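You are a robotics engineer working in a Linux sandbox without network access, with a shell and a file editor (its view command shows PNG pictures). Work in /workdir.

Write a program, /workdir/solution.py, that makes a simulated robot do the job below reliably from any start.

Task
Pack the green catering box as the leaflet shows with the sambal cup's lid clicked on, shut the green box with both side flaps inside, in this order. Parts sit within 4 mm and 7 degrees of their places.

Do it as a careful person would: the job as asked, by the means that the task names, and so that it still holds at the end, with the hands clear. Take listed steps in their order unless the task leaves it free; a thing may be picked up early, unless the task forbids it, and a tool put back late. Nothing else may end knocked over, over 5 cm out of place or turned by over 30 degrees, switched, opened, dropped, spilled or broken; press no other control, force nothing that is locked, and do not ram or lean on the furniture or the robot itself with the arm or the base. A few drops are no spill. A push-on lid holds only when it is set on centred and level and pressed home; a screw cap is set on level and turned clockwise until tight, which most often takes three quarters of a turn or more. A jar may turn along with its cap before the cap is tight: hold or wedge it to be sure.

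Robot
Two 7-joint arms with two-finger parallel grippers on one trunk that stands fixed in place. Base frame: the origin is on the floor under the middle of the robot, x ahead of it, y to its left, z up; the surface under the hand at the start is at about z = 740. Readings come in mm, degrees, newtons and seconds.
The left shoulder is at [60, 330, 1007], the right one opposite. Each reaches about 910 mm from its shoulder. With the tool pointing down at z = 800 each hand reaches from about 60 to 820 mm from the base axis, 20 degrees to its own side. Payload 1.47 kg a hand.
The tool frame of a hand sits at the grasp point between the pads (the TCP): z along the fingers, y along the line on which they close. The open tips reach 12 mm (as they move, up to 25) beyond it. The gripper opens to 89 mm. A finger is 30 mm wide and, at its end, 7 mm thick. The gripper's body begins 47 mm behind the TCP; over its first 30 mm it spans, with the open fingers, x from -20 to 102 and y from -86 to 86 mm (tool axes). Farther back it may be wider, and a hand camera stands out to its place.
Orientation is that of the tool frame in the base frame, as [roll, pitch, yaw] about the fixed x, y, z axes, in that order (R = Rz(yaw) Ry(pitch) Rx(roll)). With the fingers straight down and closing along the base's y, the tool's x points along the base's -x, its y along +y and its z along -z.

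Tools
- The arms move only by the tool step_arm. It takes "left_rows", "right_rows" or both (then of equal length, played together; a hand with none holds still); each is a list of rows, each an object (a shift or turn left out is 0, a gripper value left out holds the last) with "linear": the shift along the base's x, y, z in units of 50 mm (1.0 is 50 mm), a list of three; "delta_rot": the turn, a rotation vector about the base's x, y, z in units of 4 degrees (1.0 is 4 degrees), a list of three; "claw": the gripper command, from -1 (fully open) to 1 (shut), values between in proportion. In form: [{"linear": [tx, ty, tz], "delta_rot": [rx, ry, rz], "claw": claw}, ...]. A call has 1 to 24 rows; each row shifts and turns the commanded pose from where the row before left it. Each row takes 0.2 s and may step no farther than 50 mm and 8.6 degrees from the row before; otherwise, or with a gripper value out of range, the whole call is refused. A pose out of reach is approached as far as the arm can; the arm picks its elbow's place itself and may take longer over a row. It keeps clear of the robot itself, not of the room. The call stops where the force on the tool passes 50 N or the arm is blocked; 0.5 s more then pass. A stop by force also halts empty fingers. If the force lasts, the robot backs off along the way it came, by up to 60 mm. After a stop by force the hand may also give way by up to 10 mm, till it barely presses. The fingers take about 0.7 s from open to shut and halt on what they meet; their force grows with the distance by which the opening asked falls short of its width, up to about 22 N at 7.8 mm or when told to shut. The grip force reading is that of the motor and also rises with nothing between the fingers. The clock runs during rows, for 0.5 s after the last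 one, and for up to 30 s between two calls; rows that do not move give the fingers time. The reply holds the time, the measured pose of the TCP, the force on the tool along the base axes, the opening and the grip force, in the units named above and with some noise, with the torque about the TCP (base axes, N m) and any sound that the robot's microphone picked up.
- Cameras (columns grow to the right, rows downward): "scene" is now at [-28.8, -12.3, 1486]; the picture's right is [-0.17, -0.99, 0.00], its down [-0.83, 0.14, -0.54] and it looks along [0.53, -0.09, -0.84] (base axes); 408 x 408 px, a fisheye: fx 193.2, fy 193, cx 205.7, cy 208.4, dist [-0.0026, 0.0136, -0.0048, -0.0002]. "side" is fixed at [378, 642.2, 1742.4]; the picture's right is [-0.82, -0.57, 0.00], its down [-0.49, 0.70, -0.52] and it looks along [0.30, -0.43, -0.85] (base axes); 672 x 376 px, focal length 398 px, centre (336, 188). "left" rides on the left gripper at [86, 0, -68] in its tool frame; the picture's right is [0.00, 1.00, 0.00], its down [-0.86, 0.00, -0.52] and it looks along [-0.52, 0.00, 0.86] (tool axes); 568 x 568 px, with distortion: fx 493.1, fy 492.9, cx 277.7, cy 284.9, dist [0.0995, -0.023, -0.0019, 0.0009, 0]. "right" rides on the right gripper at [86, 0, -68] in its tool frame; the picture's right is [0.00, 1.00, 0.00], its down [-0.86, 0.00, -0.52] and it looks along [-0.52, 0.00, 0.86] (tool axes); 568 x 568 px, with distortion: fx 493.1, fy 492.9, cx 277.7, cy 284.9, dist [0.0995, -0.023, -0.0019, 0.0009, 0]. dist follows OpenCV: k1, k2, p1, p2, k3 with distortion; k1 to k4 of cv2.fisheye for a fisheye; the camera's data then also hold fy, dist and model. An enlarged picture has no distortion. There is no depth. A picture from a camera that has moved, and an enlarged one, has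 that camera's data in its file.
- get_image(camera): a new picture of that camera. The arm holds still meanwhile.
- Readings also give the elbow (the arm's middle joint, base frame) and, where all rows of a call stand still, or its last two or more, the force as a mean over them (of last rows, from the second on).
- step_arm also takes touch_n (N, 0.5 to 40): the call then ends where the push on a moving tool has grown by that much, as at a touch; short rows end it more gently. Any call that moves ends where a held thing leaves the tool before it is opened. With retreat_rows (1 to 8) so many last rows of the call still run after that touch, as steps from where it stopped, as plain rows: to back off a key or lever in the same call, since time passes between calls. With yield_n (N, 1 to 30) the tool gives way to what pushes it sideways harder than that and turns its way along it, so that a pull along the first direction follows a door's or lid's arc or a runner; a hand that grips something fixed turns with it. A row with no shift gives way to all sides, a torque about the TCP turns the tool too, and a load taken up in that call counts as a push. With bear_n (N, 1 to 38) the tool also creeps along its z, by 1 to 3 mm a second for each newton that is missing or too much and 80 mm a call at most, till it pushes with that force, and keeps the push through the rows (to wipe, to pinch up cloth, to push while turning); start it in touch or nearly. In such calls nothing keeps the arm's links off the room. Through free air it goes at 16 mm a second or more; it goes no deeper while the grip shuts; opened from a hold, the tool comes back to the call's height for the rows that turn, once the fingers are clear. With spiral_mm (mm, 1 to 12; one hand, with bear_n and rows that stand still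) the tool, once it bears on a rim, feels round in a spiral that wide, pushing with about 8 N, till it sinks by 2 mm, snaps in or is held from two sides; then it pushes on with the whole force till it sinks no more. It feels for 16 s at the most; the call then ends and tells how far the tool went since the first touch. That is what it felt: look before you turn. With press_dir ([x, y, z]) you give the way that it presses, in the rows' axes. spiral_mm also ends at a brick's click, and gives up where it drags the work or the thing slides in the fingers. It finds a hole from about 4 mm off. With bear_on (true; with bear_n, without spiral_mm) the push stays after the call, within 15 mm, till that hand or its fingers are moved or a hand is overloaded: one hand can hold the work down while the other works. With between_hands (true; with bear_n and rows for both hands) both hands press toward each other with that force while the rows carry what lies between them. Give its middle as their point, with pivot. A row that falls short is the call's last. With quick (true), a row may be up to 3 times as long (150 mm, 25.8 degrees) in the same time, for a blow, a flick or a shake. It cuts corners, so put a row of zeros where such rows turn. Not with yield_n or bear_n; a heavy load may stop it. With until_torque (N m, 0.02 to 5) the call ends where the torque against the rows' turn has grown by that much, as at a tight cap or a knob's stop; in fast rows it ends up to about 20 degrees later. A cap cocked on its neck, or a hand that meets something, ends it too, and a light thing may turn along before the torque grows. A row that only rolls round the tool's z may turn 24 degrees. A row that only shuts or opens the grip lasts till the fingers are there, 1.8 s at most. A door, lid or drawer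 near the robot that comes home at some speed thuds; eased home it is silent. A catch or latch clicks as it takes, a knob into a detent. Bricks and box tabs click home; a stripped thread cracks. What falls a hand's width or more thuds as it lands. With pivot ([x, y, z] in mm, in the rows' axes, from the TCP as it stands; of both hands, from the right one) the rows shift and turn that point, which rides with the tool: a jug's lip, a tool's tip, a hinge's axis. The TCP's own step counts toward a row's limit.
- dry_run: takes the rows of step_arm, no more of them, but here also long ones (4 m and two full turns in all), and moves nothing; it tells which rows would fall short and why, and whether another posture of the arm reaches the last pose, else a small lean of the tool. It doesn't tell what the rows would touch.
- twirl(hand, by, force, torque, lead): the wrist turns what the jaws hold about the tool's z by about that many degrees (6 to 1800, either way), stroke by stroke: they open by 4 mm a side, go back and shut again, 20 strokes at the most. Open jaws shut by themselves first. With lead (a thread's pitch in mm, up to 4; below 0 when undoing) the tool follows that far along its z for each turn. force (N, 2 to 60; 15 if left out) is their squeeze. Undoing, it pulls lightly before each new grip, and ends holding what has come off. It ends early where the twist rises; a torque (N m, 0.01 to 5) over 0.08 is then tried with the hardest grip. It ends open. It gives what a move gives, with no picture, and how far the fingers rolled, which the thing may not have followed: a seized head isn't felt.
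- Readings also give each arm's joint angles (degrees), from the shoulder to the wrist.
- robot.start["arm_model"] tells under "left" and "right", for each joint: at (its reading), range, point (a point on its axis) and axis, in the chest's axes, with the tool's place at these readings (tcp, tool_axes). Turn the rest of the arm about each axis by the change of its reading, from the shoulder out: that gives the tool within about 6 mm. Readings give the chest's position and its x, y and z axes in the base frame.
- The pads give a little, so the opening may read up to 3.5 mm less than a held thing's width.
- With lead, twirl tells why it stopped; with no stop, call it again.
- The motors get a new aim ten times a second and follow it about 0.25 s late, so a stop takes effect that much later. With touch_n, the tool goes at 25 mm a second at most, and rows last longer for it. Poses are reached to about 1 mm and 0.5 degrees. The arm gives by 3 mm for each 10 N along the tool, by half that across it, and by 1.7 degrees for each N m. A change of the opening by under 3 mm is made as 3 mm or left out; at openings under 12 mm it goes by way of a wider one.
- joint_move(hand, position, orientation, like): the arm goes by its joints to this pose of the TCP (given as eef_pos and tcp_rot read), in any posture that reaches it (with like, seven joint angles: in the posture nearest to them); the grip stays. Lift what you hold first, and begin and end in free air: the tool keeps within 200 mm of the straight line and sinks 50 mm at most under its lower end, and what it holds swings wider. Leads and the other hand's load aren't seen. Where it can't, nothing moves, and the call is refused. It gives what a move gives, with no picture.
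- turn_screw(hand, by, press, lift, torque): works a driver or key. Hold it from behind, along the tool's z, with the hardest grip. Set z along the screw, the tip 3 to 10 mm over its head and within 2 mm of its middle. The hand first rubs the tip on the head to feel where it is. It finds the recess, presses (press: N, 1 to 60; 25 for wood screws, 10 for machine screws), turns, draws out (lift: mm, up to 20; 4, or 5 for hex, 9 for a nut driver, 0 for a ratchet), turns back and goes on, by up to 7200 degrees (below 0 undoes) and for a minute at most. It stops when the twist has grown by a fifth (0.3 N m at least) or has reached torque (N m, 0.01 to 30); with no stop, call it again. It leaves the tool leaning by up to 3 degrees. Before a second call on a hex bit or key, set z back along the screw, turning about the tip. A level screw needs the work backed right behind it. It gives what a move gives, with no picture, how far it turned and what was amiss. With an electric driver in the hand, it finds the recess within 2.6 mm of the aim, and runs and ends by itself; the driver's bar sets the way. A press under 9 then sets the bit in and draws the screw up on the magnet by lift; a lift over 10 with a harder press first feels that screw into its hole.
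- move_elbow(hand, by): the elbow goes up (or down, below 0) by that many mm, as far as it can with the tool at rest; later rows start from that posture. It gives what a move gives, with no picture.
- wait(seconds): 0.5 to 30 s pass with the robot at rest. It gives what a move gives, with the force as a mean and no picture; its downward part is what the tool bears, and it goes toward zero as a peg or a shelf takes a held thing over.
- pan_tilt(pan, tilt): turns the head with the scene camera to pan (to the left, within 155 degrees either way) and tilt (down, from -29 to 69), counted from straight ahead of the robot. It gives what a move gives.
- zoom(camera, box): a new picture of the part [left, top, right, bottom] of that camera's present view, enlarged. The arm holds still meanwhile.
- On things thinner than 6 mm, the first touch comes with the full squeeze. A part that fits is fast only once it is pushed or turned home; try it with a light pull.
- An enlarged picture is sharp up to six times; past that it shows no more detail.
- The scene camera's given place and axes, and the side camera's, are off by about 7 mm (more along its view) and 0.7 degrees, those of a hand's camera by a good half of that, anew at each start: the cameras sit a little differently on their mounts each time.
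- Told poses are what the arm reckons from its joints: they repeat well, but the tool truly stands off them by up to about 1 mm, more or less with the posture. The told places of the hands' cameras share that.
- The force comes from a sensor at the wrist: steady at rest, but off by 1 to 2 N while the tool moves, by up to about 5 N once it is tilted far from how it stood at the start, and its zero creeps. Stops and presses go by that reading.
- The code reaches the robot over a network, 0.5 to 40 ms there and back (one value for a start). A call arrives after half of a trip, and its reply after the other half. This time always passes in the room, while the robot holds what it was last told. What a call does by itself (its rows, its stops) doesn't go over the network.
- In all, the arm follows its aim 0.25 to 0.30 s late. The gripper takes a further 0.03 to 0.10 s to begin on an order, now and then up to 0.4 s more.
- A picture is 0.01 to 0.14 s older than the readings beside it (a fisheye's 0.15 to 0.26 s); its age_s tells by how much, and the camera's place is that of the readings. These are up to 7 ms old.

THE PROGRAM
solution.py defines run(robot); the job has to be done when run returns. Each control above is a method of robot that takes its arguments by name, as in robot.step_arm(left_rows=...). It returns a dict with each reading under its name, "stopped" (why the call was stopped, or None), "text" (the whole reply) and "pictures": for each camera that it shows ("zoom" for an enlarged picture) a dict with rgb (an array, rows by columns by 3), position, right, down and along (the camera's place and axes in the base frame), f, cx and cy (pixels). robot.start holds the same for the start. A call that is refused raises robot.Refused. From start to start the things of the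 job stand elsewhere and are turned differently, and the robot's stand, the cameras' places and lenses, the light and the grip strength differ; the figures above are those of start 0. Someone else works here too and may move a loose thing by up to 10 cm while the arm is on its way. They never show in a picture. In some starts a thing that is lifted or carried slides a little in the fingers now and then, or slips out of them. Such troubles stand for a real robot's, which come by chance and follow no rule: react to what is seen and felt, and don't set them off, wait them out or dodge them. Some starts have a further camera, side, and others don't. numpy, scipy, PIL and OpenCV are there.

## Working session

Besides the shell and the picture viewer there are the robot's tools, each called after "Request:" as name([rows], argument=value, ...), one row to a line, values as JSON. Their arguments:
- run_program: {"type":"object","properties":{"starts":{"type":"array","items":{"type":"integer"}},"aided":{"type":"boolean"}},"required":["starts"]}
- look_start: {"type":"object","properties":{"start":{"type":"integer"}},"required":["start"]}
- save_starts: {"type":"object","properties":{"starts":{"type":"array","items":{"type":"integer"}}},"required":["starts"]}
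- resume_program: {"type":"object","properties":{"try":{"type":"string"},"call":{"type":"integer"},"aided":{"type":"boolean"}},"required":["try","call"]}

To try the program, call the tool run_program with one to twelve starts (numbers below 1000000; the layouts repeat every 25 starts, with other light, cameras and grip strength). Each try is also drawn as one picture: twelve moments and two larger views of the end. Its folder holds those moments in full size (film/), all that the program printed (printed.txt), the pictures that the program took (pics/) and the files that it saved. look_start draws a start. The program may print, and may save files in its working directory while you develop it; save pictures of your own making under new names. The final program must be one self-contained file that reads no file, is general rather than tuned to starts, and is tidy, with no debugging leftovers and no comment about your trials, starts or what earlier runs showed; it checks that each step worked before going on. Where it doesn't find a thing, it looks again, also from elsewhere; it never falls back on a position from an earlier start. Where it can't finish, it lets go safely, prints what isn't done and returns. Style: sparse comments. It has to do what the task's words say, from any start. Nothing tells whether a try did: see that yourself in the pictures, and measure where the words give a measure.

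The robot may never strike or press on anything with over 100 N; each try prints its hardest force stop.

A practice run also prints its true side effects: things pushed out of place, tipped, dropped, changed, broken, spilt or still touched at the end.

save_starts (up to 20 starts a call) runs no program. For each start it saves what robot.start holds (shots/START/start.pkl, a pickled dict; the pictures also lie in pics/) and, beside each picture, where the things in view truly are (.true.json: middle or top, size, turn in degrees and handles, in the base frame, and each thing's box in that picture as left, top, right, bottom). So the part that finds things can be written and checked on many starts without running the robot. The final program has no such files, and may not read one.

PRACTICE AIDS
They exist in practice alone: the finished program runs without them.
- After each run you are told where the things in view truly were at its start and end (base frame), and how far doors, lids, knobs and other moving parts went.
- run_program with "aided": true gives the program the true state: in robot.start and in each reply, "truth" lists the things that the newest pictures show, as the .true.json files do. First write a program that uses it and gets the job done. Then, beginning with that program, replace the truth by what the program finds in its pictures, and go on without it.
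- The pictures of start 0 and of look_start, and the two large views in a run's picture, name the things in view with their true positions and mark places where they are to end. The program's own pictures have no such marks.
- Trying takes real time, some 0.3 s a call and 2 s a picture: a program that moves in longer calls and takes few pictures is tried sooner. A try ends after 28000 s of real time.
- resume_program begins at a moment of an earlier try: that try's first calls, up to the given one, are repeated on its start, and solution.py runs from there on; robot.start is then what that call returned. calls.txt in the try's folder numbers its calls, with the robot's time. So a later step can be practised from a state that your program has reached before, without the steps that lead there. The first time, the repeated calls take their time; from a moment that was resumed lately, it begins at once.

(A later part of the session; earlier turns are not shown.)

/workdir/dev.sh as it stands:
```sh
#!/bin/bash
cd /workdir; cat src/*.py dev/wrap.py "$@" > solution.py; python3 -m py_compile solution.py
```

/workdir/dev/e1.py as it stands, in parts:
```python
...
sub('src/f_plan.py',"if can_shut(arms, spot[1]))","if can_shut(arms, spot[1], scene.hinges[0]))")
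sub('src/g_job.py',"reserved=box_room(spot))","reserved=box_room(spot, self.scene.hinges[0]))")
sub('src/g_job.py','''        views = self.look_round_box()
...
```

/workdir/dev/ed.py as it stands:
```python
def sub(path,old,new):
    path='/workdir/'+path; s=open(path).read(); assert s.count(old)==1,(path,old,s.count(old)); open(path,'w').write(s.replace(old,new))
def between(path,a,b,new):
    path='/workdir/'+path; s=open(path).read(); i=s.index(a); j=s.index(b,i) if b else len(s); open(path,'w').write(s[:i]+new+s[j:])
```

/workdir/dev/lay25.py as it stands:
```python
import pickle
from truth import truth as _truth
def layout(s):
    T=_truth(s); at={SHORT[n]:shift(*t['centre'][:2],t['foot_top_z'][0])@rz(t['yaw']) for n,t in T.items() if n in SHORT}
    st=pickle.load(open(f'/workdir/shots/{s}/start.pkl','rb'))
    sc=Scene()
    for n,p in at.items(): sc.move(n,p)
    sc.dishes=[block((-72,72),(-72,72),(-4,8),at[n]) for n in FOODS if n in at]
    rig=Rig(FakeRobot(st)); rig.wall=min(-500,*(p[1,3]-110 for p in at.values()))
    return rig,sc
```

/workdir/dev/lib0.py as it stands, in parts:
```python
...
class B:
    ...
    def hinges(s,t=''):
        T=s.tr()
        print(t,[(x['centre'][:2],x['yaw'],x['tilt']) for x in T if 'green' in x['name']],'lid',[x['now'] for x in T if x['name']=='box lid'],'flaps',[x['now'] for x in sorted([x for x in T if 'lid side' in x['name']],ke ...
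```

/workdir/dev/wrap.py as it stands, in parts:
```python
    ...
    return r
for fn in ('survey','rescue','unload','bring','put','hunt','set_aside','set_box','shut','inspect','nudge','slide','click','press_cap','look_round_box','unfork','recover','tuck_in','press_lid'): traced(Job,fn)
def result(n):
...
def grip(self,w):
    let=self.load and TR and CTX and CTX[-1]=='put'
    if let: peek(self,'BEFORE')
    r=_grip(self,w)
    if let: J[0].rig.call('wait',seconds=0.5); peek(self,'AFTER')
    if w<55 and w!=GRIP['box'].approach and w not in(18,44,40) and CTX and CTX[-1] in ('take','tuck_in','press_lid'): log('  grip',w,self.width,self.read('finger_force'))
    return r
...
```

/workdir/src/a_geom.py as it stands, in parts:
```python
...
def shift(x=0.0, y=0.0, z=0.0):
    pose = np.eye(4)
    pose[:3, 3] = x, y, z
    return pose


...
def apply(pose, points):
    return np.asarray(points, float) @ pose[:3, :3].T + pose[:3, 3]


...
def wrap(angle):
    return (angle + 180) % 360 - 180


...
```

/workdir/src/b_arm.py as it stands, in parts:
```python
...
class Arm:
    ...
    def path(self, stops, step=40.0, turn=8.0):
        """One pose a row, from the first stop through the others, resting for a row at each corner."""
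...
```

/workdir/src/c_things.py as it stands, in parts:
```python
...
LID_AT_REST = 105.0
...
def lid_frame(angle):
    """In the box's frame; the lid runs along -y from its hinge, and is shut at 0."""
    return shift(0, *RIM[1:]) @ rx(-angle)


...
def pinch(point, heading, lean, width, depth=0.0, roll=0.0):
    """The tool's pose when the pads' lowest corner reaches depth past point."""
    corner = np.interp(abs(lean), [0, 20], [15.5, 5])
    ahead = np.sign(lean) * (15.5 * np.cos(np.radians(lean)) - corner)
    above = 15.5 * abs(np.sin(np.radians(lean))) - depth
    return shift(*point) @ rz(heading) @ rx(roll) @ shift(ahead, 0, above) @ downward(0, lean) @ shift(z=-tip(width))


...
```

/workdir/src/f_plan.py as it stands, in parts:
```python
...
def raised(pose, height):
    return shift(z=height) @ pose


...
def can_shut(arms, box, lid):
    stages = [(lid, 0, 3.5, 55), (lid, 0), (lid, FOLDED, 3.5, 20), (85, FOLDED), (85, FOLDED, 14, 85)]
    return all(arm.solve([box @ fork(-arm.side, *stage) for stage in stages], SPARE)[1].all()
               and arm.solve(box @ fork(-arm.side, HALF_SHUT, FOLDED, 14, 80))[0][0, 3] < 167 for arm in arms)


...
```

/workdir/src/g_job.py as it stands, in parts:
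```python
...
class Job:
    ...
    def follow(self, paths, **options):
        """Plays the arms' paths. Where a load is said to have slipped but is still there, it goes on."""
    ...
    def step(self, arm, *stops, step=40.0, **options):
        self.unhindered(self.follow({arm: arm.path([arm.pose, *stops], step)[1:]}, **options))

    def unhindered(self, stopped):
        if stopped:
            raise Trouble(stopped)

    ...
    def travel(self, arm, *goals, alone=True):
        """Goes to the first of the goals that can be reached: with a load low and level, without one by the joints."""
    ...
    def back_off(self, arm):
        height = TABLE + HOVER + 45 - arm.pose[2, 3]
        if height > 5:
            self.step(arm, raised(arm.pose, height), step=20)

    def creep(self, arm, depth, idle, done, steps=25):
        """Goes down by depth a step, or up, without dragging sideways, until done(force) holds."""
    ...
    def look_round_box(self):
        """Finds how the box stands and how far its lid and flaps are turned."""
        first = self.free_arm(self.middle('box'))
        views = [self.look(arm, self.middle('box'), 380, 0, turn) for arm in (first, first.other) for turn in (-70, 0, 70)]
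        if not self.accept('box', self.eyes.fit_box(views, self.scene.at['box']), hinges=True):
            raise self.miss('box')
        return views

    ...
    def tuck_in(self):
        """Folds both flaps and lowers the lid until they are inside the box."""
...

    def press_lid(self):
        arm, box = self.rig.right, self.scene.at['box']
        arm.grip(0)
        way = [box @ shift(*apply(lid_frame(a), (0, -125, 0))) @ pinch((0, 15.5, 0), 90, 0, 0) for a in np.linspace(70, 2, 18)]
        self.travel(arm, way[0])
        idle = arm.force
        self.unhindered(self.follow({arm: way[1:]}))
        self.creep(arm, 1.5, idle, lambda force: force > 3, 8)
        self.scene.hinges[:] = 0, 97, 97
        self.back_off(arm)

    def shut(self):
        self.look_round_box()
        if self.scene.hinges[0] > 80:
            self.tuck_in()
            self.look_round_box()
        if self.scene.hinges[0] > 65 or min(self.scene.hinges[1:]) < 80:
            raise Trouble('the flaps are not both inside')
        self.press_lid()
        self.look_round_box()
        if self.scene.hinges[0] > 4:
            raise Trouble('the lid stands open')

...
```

```bash
cd /workdir && export OMP_NUM_THREADS=1 OPENBLAS_NUM_THREADS=1; python3 - <<'E'
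import sys; sys.path.insert(0,'dev')
from ed import *
between('src/g_job.py','    def press_lid(self):','        if self.scene.hinges[0] > 65 or','''    def get_behind_lid(self, start, end):
        """Brings the shut fingers to the lid's back; returns the arm and its way along the lid's arc."""
        arm, box = self.rig.right, self.scene.at['box']
        way = [box @ shift(*apply(lid_frame(a), (0, -125, 0))) @ pinch((0, 15.5, 0), 90, 0, 0) for a in np.linspace(start, end, 18)]
        arm.grip(0)
        self.travel(arm, way[0])
        return arm, way[1:]

    def raise_lid(self):
        """Bends a lid that hangs too far back upright again."""
        arm, way = self.get_behind_lid(self.scene.hinges[0] + 22, 80)
        self.unhindered(self.follow({arm: way + way[::-1]}))
        self.scene.hinges[0] = LID_AT_REST
        self.step(arm, raised(arm.pose, 70))

    def press_lid(self):
        arm, way = self.get_behind_lid(70, 2)
        idle = arm.force
        self.unhindered(self.follow({arm: way}))
        self.creep(arm, 1.5, idle, lambda force: force > 3, 8)
        self.scene.hinges[:] = 0, 97, 97
        self.back_off(arm)

    def shut(self):
        self.look_round_box()
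        if self.scene.hinges[0] > LID_AT_REST and not can_shut(self.arms, self.scene.at['box'], self.scene.hinges[0] + 2):
            self.raise_lid()
            self.look_round_box()
        if self.scene.hinges[0] > 80:
            self.tuck_in()
            self.look_round_box()
''')
sub('dev/wrap.py',"'tuck_in','press_lid'): traced","'tuck_in','press_lid','raise_lid'): traced")
E
cat dev/res.py; echo ----; cat dev/x6.py | head -20; (timeout 500 python3 dev/p3.py $(seq 0 12) > /tmp/p3a.txt 2>&1 &  timeout 500 python3 dev/p3.py $(seq 13 24) > /tmp/p3b.txt 2>&1; wait); cat /tmp/p3a.txt /tmp/p3b.txt | sed -E 's/\[ +/[/' | cut -c1-175
```

```text
class Proxy:
    def __init__(s,robot,start): s.robot,s.start=robot,start
    def __getattr__(s,k): return getattr(s.robot,k)
def resumed(robot,path):
    global START
    st=pickle.load(open(path,'rb')); START=st['start']; job=Job(Proxy(robot,START))
    job.rig.wall=st.get('wall',-500); job.scene.at.update(st['at']); job.scene.trodden[:]=st.get('trodden',[]); job.scene.clicked=st.get('clicked'); job.scene.dishes=st.get('dishes',[]); job.scene.hinges[:]=st.get('hinges',(107,0,0))
    for a,(m,t,g) in zip(job.arms,st['mounts']): a.mount,a.told_mount,a.grey=m,t,g
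    job.rig.call('wait',seconds=0.5)
    return job
def run(robot):
    job=resumed(robot,RESUME); t=_time.process_time()
    try: experiment(job)
    except Exception: log(traceback.format_exc()); print(traceback.format_exc()[-300:])
    pickle.dump(dict(shots=SHOTS,start=START),open('shots.pkl','wb'))
    print(f"t={J[0].rig.state['time']:.0f} cpu={_time.process_time()-t:.0f}")
def state(tag):
    r=J[0].rig.call('get_image',camera='scene')
    print(tag,joints(),*[a.read('contact_force') for a in J[0].arms],*[a.width for a in J[0].arms],*[f"{t['name']}:{t.get('now')}" for t in r.get('truth',[]) if 'now' in t])
----

WALL[0]=500
def _run(robot):
    job=Job(robot); job.survey(); arm=job.rig.right; sc=job.scene
    long=int(abs(START['left_eef_pos'][0]*10))%3!=0
    job.update('tofu',[job.look(arm,job.middle('tofu'))]); P=sc.at['tofu']; w=55 if long else 23
    G=[P@pinch((0,0,14.5),h,0,w,5) for h in ((0,180) if long else (90,-90))]
    G=G[int(np.argmin(strain(arm,np.array(G))))]
    arm.grip(w+14); job.travel(arm,raised(G,70)); job.step(arm,G,step=10,touch_n=5); job.settle(arm,G)
    out=[]
    for a in ((53,52,51.3,50.6,50,49.4,48.8,48,47,46) if long else (23.5,23,22.5,22,21.5,21,20.5,20,19.3,18.5)):
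        job.rig.heard=''; arm.grip(a); t=f"{a}: {arm.width},{arm.read('finger_force')}"; job.rig.call('wait',seconds=0.5); t+=f" {arm.width},{arm.read('finger_force')}"
        job.rig.play({arm:arm.path([arm.pose,raised(G,8)],20)}); job.eyes.snap(arm); t+=f" up{TR['tofu']['centre'][2]-758:.0f} {arm.width},{arm.read('finger_force')} {job.rig.heard.replace('None','')} {[k for k in TR['tofu'] if k not in('name','centre','size','yaw','tilt','foot_top_z','box')] if a in (53,23.5,46,18.5) else ''} {TR['tofu']['size'] if a in(53,23.5) else ''}"
        job.rig.play({arm:arm.path([arm.pose,G],20)}); arm.grip(w+8); print(t)
    job.back_off(arm)
result=lambda n:''
0 box [402   0] -90 n1 h0  box:NONE lin:l0/0 dru:l0/-19 5s ric:l270/0 cup:r180/0 cap:l330/26 tof:r90/0 tem:r90/0 cuc:r180/-12
1 box [466  35] -90 n1 h0  box:l270/0 lin:l180/0 dru:l0/0 ric:l270/0 cup:l0/12 cap:r180/0 tof:r90/0 tem:r90/0 cuc:r180/12
2 box [370   0] -90 n5 h1  box:NONE lin:l0/0 dru:l0/0 ric:l270/0 cup:r180/-12 cap:NONE tof:NONE tem:r270/12 cuc:r180/-12
3 box [466   0] -75 n1 h0  box:r180/0 lin:l0/0 dru:l0/-19c70 ric:l270/0 cup:r180/0 cap:r150/0 tof:r90/0 tem:r90/0 cuc:r180/12
4 box [402   0] -90 n5 h1  box:NONE lin:NONE dru:l0/-11 ric:l270/0 cup:l0/0 4s cap:r150/0 tof:r270/12 tem:r90/0 cuc:r180/12
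5 box [434   0] -90 n1 h0 ['liner'] box:r270/0 lin:NONE dru:l0/0 ric:l270/0 cup:r180/0 cap:r180/0 tof:r90/0 tem:r90/0 cuc:r180/12
6 box [466   0] -90 n1 h0  box:r180/0 lin:l0/0 dru:l0/0 ric:l270/0 cup:r180/0 cap:r180/0 tof:r90/0 tem:r90/0 cuc:r180/12
7 box [434   0] -90 n1 h0  box:NONE lin:l180/0 dru:l0/0 ric:l270/0 cup:r180/0 cap:r180/0 tof:r270/12 tem:r90/0 cuc:r180/20
8 box [434 -35] -90 n1 h0  box:NONE lin:l180/0 dru:l0/0 ric:l90/26 cup:r180/0 cap:r180/32 tof:r270/12 tem:r270/12 cuc:r180/12
9 box [434 -35] -90 n1 h0  box:l0/0 lin:l180/0 dru:l0/0 ric:l270/0 cup:r180/20 cap:r180/0 tof:r90/0 tem:r90/0 cuc:r180/12
10 box [466   0] -75 n5 h0 ['liner'] box:l270/0 lin:l270/-12c72 dru:l0/-11 ric:l270/0 cup:r180/0 cap:r150/0 tof:r90/0 tem:r90/12 cuc:r180/12
11 box [466   0] -105 n3 h0  box:l0/0 lin:l0/0 dru:l0/0 ric:l270/0 cup:r180/0 cap:r30/26 tof:r270/12 tem:r90/12 cuc:r0/12
12 box [466   0] -90 n1 h0  box:r180/0 lin:l0/0 dru:l0/0 ric:l270/0 cup:r180/0 cap:r150/0 tof:r90/12 tem:r90/12 cuc:r180/12
13 box [434  35] -75 n1 h0 ['liner'] box:l0/0 lin:l180/-20 dru:l0/0 h76 8s ric:l270/0 cup:r180/0 cap:r180/26 tof:r90/0 tem:r90/0 cuc:r180/12
14 box [434 -35] -90 n5 h1  box:r270/0 5s lin:l0/0 dru:l0/0 ric:l270/0 cup:r180/0 cap:r150/0 tof:r270/26 tem:r90/12 cuc:NONE
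15 box [434 -35] -90 n3 h0  box:l0/0 lin:l0/0 dru:l0/0 ric:l270/0 cup:r180/-12 cap:r180/0 tof:r270/26 tem:r270/26 cuc:r180/26
16 box [498   0] -105 n1 h0  box:l180/0 lin:l0/0 dru:l0/0c75 ric:l270/0 cup:r180/0 cap:r180/0 tof:r90/0 tem:r270/0 cuc:r180/12
17 box [434 -70] -105 n1 h0  box:r180/0 lin:l0/0 dru:l0/0c71 ric:l270/0 cup:r180/0 h69 13s cap:r180/0 h38 tof:r90/0 h23 5s tem:r270/12 cuc:r180/12
18 box [434   0] -90 n1 h0  box:NONE lin:r180/12 dru:l0/0 ric:l270/0 cup:r180/0 cap:r150/0 tof:r270/20 tem:r90/12 cuc:r180/26
19 box [434  35] -90 n2 h0  box:r0/0 lin:l0/0 dru:l0/-11 ric:l270/0 cup:l0/0 cap:r180/0 tof:r270/20 tem:r90/12 cuc:r180/26
20 box [434 -35] -105 n1 h0  box:l0/0 lin:l180/0 dru:l0/-11 ric:l270/0 cup:l0/12 cap:r150/0 h83 11s tof:r270/12 5s tem:r270/12 cuc:r180/12
21 box [466  35] -90 n1 h0  box:l0/0 lin:l180/0 dru:l0/-11 ric:l270/0 cup:r180/0 cap:r180/20 tof:r90/0 tem:r90/0 cuc:r180/12
22 box [498   0] -90 n4 h0 ['liner'] box:r0/0 lin:l270/-12 dru:l0/0 ric:l270/0 cup:r180/0 cap:r180/0 tof:r90/12 tem:r90/12 cuc:r180/12
23 box [402   0] -90 n5 h1  box:NONE lin:l0/0 dru:l0/-19 ric:l270/0 cup:r30/20 cap:r180/0 tof:r90/0 tem:r90/0 cuc:r180/-12
24 box [402   0] -90 n1 h0  box:NONE lin:l0/0 dru:l0/-11 h28 ric:l270/-12 cup:l0/0 cap:r180/12 tof:r90/0 tem:r90/0 cuc:r180/12
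```

```bash
cd /workdir && ls && wc -l src/*.py && cat dev/p3.py
```

```text
__pycache__
data
dev
dev.sh
m_side0.png
m_side12.png
m_side24.png
mk.sh
mo.py
mont.py
pics
runs
shots
solution.py
src
src_040
src_045
src_048
start0
summ.py
summ.txt
t.png
t1.png
   181 src/a_geom.py
   163 src/b_arm.py
   199 src/c_things.py
   251 src/d_sight.py
   215 src/e_eyes.py
   294 src/f_plan.py
   690 src/g_job.py
  1993 total
exec(open('/workdir/dev/env.py').read()); exec(open('/workdir/dev/lay25.py').read())
def desc(G): return f"{round(bearing(G[:3,1])+90)%360}/{np.degrees(np.arcsin(G[2,0])):.0f}"
for s in [int(a) for a in sys.argv[1:]] or range(25):
    rig,sc=layout(s); rig.wall=min(-500,*(p[1,3]-110 for p in sc.at.values())); t=time.time(); best=None; n=0
    if len(sc.at)<9: print(s,'missing',set(ORDER)-set(sc.at)); continue
    for pose,inway in itertools.islice(box_spots(rig.arms,sc),5):
        n+=1
        w=[None] if pose is sc.at['box'] else transfers(rig.arms,sc,'box',pose)
        if not w: continue
        h=hard_things(rig.arms,sc,pose)
        if best is None or h<best[0]: best=(h,pose,w[0]); IW=inway
        if h==0: break
    t1=time.time()-t
    if best is None: print(s,'NO SPOT',n); continue
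    h,pose,w=best; out=[f"box {pose[:2,3].round().astype(int)} {yaw_of(pose):.0f} n{n} h{h} {IW or ''}"]
    for name in ('box',)+ORDER:
        goal=pose if name=='box' else sc.target(name)
        if name=='box' and w is None: continue
        t=time.time(); w=best_transfer(rig.arms,sc,name,goal) or best_transfer(rig.arms,sc,name,goal,3); txt='NONE'
        if w:
            held=w.turn@w.grasp; body=hand_blocks(GRIP[name].width)+carried(inv(held),sc.shape(name))
            r=route(w.arm,hover(sc.at[name],held),hover(goal,w.grasp),body,sc.obstacles(name)+carried(w.arm.other.rest,hand_blocks(OPEN)),sc.at['box'])
            txt=f"{w.arm.name[0]}{desc(w.grasp)}"+(f"c{w.cost:.0f}" if w.cost>70 else '')+(f" h{max(p[2,3] for p in r)-r[-1][2,3]:.0f}" if max(p[2,3] for p in r)-r[-1][2,3]>8 else '')+(f" {time.time()-t:.0f}s" if time.time()-t>4 else '')
        out.append(f"{name[:3]}:{txt}"); sc.move(name,goal)
    print(s,' '.join(out),flush=True)
```

```bash
cd /workdir && cat src/a_geom.py src/b_arm.py
```

```text
"""Packs the green catering box as its leaflet shows, and shuts it. Units: mm, degrees, newtons."""
import collections
import contextlib
import copy
import functools
import itertools

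import cv2
import numpy as np
from scipy.spatial.transform import Rotation

TABLE = 740.0
NEAREST_WALL = -500.0
OPEN = 88.9


class Trouble(Exception):
    """A step did not go as it should."""


class OutOfSight(Trouble):
    """A camera cannot get to where it should look from."""


# ---------------------------------------------------------------- geometry

def shift(x=0.0, y=0.0, z=0.0):
    pose = np.eye(4)
    pose[:3, 3] = x, y, z
    return pose


def spin(vector):
    pose = np.eye(4)
    pose[:3, :3] = Rotation.from_rotvec(vector, degrees=True).as_matrix()
    return pose


def rx(angle):
    return spin([angle, 0, 0])


def ry(angle):
    return spin([0, angle, 0])


def rz(angle):
    return spin([0, 0, angle])


def inv(pose):
    return np.linalg.inv(pose)


def apply(pose, points):
    return np.asarray(points, float) @ pose[:3, :3].T + pose[:3, 3]


def norm(v):
    return np.linalg.norm(v, axis=-1)


def unit(v):
    return v / np.maximum(norm(v)[..., None], 1e-9)


def apart(a, b):
    return norm(a[:3, 3] - b[:3, 3])


def wrap(angle):
    return (angle + 180) % 360 - 180


def bearing(v):
    return np.degrees(np.arctan2(v[..., 1], v[..., 0]))


def yaw_of(pose):
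    return bearing(pose[:3, 0])


def tilt_of(pose):
    return np.degrees(np.arccos(np.clip(pose[2, 2], -1, 1)))


def level(pose):
    return shift(*pose[:3, 3]) @ rz(yaw_of(pose))


def turn_between(a, b):
    return Rotation.from_matrix(b[..., :3, :3] @ np.swapaxes(a[..., :3, :3], -1, -2)).as_rotvec(degrees=True)


def downward(heading, lean=0.0):
    """Fingers down and camera toward heading, the wrist leaning back from it."""
    return rz(heading) @ ry(-lean) @ rx(180)


def block(xs, ys, zs, pose=np.eye(4)):
    """An oriented block, as its middle's pose and its half sizes."""
    span = np.array([xs, ys, zs], float)
    return pose @ shift(*span.mean(1)), np.abs(span[:, 1] - span[:, 0]) / 2


def carried(pose, blocks):
    return [(pose @ middle, half) for middle, half in blocks]


def stacked(blocks):
    return np.array([middle for middle, _ in blocks]), np.array([half for _, half in blocks])


def distances(points, blocks):
    """From each point to each block."""
    middles, half = stacked(blocks)
    local = np.einsum('nmi,mij->nmj', points[:, None] - middles[:, :3, 3], middles[:, :3, :3])
    return norm(np.maximum(np.abs(local) - half, 0))


def clearance(some, others, beyond=80.0, sweep=np.zeros(3)):
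    """The least gap between two sets of blocks while the first moves by sweep; below zero where they overlap."""
    if not some or not others:
        return beyond
    (a, half_a), (b, half_b) = stacked(some), stacked(others)
    offset = a[:, None, :3, 3] + sweep / 2 - b[:, :3, 3]
    i, j = np.nonzero(distances(a[:, :3, 3] + sweep / 2, others) - norm(half_a)[:, None] - norm(sweep) / 2 < beyond)
    if not len(i):
        return beyond
    a, b = a[i, :3, :3].transpose(0, 2, 1), b[j, :3, :3].transpose(0, 2, 1)
    axes = [a, b, np.cross(a[:, :, None], b[:, None]).reshape(-1, 9, 3)]
    axes = np.concatenate(axes + [np.cross(np.hstack([a, b]), sweep)] if sweep.any() else axes, 1)
    spans = np.concatenate([a * half_a[i, :, None], b * half_b[j, :, None], offset[i, j, None]], 1)
    reach = np.abs(unit(axes) @ spans.transpose(0, 2, 1))
    gap = reach[..., 6] - reach[..., :6].sum(-1) - np.abs(unit(axes) @ sweep) / 2
    return min(beyond, np.where(norm(axes) > 1e-3, gap, -1e3).max(1).min())


def hidden(blocks, points, eye):
    """Which points are covered by the blocks, seen from eye."""
    if not blocks:
        return np.zeros(len(points), bool)
    middles, half = stacked(blocks)
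    local = (np.vstack([eye, points]) - middles[:, None, :3, 3]) @ middles[:, :3, :3]
    start, half = local[:, :1], half[:, None]
    ray = local[:, 1:] - start + 1e-9
    a, b = (-half - start) / ray, (half - start) / ray
    enter, leave = np.minimum(a, b).max(-1), np.maximum(a, b).min(-1)
    return ((enter < leave) & (leave > 0) & (enter < 1 - 3 / norm(points - eye))).any(0)


# ---------------------------------------------------------------- the gripper, in its tool frame

MOUNT = shift(86, 0, -68) @ ry(-31.2) @ rz(90)


def tip(width):
    """How far the finger tips reach beyond the TCP."""
    return np.sqrt(55 ** 2 - (width / 2 - 9) ** 2) - 29.9


def finger_blocks(width):
    y, z = width / 2, tip(width)
    knuckle = np.interp(width, [0, 27, OPEN], [50, 64, 86])
    parts = []
    for s in (1, -1):
        parts += [block((-15, 15), (s * y, s * (y + 7)), (z - 40, z)),
                  block((-9, 9), (s * (y + 6), s * (y + 14)), (z - 42, z - 10)),
                  block((-11, 11), (s * (y + 2), s * (y + 17.5)), (z - 54, z - 40)),
                  block((-11, 11), (s * (y + 2), s * (y + 17.5 + knuckle) / 2), (-45, z - 52)),
                  block((-11, 11), (0, s * knuckle), (-85, np.interp(width, [0, OPEN], [-36, -45])))]
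    return parts


BODY = [block((-28, 28), (-52, 52), (-85, -47)), block((-38, 38), (-52, 52), (-155, -85)),
        block((-58, -30), (-16, 16), (-120, -82)), block((30, 111), (-22, 22), (-102, -62)),
        block((-48, 48), (-48, 48), (-290, -155))]


def hand_blocks(width):
    return finger_blocks(width) + BODY


# ---------------------------------------------------------------- the arms

Load = collections.namedtuple('Load', 'name pose shape origin way')


class Arm:
    def __init__(self, rig, name):
        self.rig, self.name = rig, name
        self.side = 1 if name == 'left' else -1
        model, chest = rig.state['arm_model'][name], np.array(rig.state['chest position'])
        self.zero, self.limits = np.array(model['at']), np.array(model['range'])
        self.pivots, self.axes = np.array(model['point']) + chest, unit(np.array(model['axis']))
        self.tool = shift(*(model['tcp'] + chest))
        self.tool[:3, :3] = np.array(model['tool_axes']).T
        self.mount = self.told_mount = inv(self.pose) @ camera_pose(rig.state['pictures'][name])
        self.grey = np.full(3, 128, np.float32)
        self.rest = viewpoint([430, 0, 790], 590, 90 * self.side, -44)
        self.other = self.load = None

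    def read(self, key):
        return np.array(self.rig.state[f'{self.name}_{key}'], float)

    @property
    def pose(self):
        pose = shift(*self.read('eef_pos'))
        pose[:3, :3] = Rotation.from_euler('xyz', self.read('tcp_rot'), degrees=True).as_matrix()
        return pose

    @property
    def width(self):
        return float(self.read('grip_width'))

    @property
    def force(self):
        return self.read('contact_force')

    @property
    def burden(self):
        return carried(self.load.pose, self.load.shape) if self.load else []

    def azimuth(self, point):
        return bearing(np.asarray(point)[..., :2] - self.pivots[0, :2])

    def twist(self, pose):
        """The camera's heading, counted from the way the arm points."""
        return wrap(bearing(pose[..., :3, 1]) + 90 - self.azimuth(pose[..., :3, 3]))

    def forward(self, joints):
        """The tool's poses, and a point on each joint's axis and its direction."""
        turn, offset = np.eye(3)[None], np.zeros((len(joints), 3))
        points, axes = [], []
        for angle, pivot, axis in zip((joints - self.zero).T, self.pivots, self.axes):
            points.append(turn @ pivot + offset)
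            axes.append(np.broadcast_to(turn @ axis, offset.shape))
            turn = turn @ Rotation.from_rotvec(np.outer(angle, axis), degrees=True).as_matrix()
            offset = points[-1] - turn @ pivot
        poses = np.tile(np.eye(4), (len(joints), 1, 1))
        poses[:, :3, :3], poses[:, :3, 3] = turn, offset
        return poses @ self.tool, np.stack(points, 1), np.stack(axes, 1)

    def leeway(self, poses, points, obstacles):
        """How far the arm and the hand stay from the wall on the right, and the forearm from the obstacles."""
        hand = poses[:, 1] @ np.array([(111, 0, -80, 1), (0, 70, -60, 1), (0, -70, -60, 1)]).T - 10
        gaps = [points[:, 2:, 1] - (90, 90, 75, 75, 60) - self.rig.wall, hand - self.rig.wall]
        gaps += [distances(spots, obstacles) - 66 for spots in np.linspace(points[:, 4], points[:, 3], 6)[:3] if obstacles]
        return np.hstack(gaps).min(1)

    def converge(self, joints, poses, rounds, swivel=False):
        """Moves joint angles by the least that reaches the poses; the third joint only if it may swivel."""
        for _ in range(rounds):
            reached, points, axes = self.forward(joints)
            error = np.hstack([(poses - reached)[:, :3, 3], 250 * np.radians(turn_between(reached, poses))])
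            jac = np.concatenate([np.cross(axes, reached[:, None, :3, 3] - points), 250 * axes], -1)
            jac[:, 2] *= swivel
            step = np.linalg.solve(jac.transpose(0, 2, 1) @ jac + 100 * np.eye(6), error[..., None])
            step = np.degrees(jac @ step)[..., 0]
            joints = joints + step * np.minimum(1, 25 / (np.abs(step).max(1, keepdims=True) + 1e-9))
            joints[:, 3] = np.maximum(joints[:, 3], 30)
        return joints, points, norm(error)

    def solve(self, poses, spare=0.0, obstacles=()):
        """Joint angles with the elbow up, and whether each pose is within easy reach."""
        poses = np.asarray(poses).reshape(-1, 4, 4)
        joints = np.tile([0.0, 10, 0, 100, 0, 70, 0], (len(poses), 1))
        joints[:, 0], joints[:, 6] = -self.side * self.azimuth(poses[:, :3, 3]), self.side * self.twist(poses)
        joints, points, error = self.converge(joints, poses, 18)
        room = np.c_[joints - self.limits[:, 0] - 6, self.limits[:, 1] - joints - 6, 159 - joints[:, 3],
                     joints[:, 3] - 32, joints[:, 5] - 9, self.leeway(poses, points, obstacles) / 2 + 2]
        return joints, (error < 1) & (room.min(1) > spare)

    def steady_rows(self, poses):
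        """How many of the poses the arm can follow before its elbow has drifted aside."""
        joints = self.read('joint angles')[None]
        for row, pose in enumerate(poses):
            joints = self.converge(joints, pose[None], 3, swivel=True)[0]
            if abs(joints[0, 2]) > 22:
                return max(row, 1)
        return len(poses)

    def glide(self, a, b, share):
        """Poses between a and b that keep the wrist off its stop."""
        heading = [self.twist(p) + self.azimuth(p[:3, 3]) for p in (a, b)]
        first = rz(-heading[0]) @ a
        tilt = turn_between(first, rz(-heading[1]) @ b)
        poses = np.array([rz(heading[0] + s * (heading[1] - heading[0])) @ spin(s * tilt) @ first for s in share])
        poses[:, :3, 3] = a[:3, 3] + np.outer(share, b[:3, 3] - a[:3, 3])
        return poses

    def path(self, stops, step=40.0, turn=8.0):
        """One pose a row, from the first stop through the others, resting for a row at each corner."""
        poses = [stops[0]]
        for a, b in zip(stops, stops[1:]):
            probe = self.glide(a, b, np.linspace(0, 1, 5))
            angle = norm(turn_between(probe[:-1], probe[1:])).max() * 4
            rows = max(1, int(np.ceil(max(norm(b[:3, 3] - a[:3, 3]) / step, angle / turn))))
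            poses += [*self.glide(a, b, np.arange(1, rows + 1) / rows), b]
        return np.array(poses[:-1])

    def grip(self, width):
        self.rig.call('step_arm', **{f'{self.name}_rows': [{'claw': float(np.clip(1 - 2 * width / OPEN, -1, 1))}]})

    def swing(self, pose, joints):
        """Goes to a pose in free air by the joints."""
        angles = Rotation.from_matrix(pose[:3, :3]).as_euler('xyz', degrees=True)
        return self.rig.call('joint_move', hand=self.name, position=pose[:3, 3].tolist(), orientation=angles.tolist(),
                             like=joints.tolist())['stopped']


class Rig:
    def __init__(self, robot):
        self.robot, self.state, self.heard, self.wall = robot, dict(robot.start), '', NEAREST_WALL
        self.arms = self.left, self.right = Arm(self, 'left'), Arm(self, 'right')
        self.left.other, self.right.other = self.right, self.left

    def call(self, tool, **arguments):
        try:
            reply = getattr(self.robot, tool)(**arguments)
        except self.robot.Refused as refusal:
            raise Trouble(f'{tool} was refused: {refusal}')
        self.state.update(reply)
        self.heard += str(reply.get('heard', ''))
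        return reply

    def play(self, paths, **options):
        """Runs the arms' paths together; returns why they stopped early, if they did."""
        steps = np.array([np.c_[np.diff(poses[:, :3, 3], axis=0) / 50, turn_between(poses[:-1], poses[1:]) / 4]
                          for poses in paths.values()])
        parts = (np.maximum(norm(steps[..., :3]), norm(steps[..., 3:]) / 2.1).max(0) + 1).astype(int)
        steps = np.repeat(steps / parts[:, None], parts, 1)
        for first in range(0, parts.sum(), 24):
            rows = {f'{arm.name}_rows': [{'linear': row[:3].tolist(), 'delta_rot': row[3:].tolist()} for row in some]
                    for arm, some in zip(paths, steps[:, first:first + 24])}
            stopped = self.call('step_arm', **rows, **options)['stopped']
            if stopped:
                return stopped
        return None


def viewpoint(target, distance, heading, slant=0.0):
    """The tool pose whose camera faces target: from straight above, or slanted toward heading."""
    return shift(*target) @ rz(heading) @ ry(-slant) @ rz(-90) @ rx(180) @ shift(z=-distance) @ inv(MOUNT)
```

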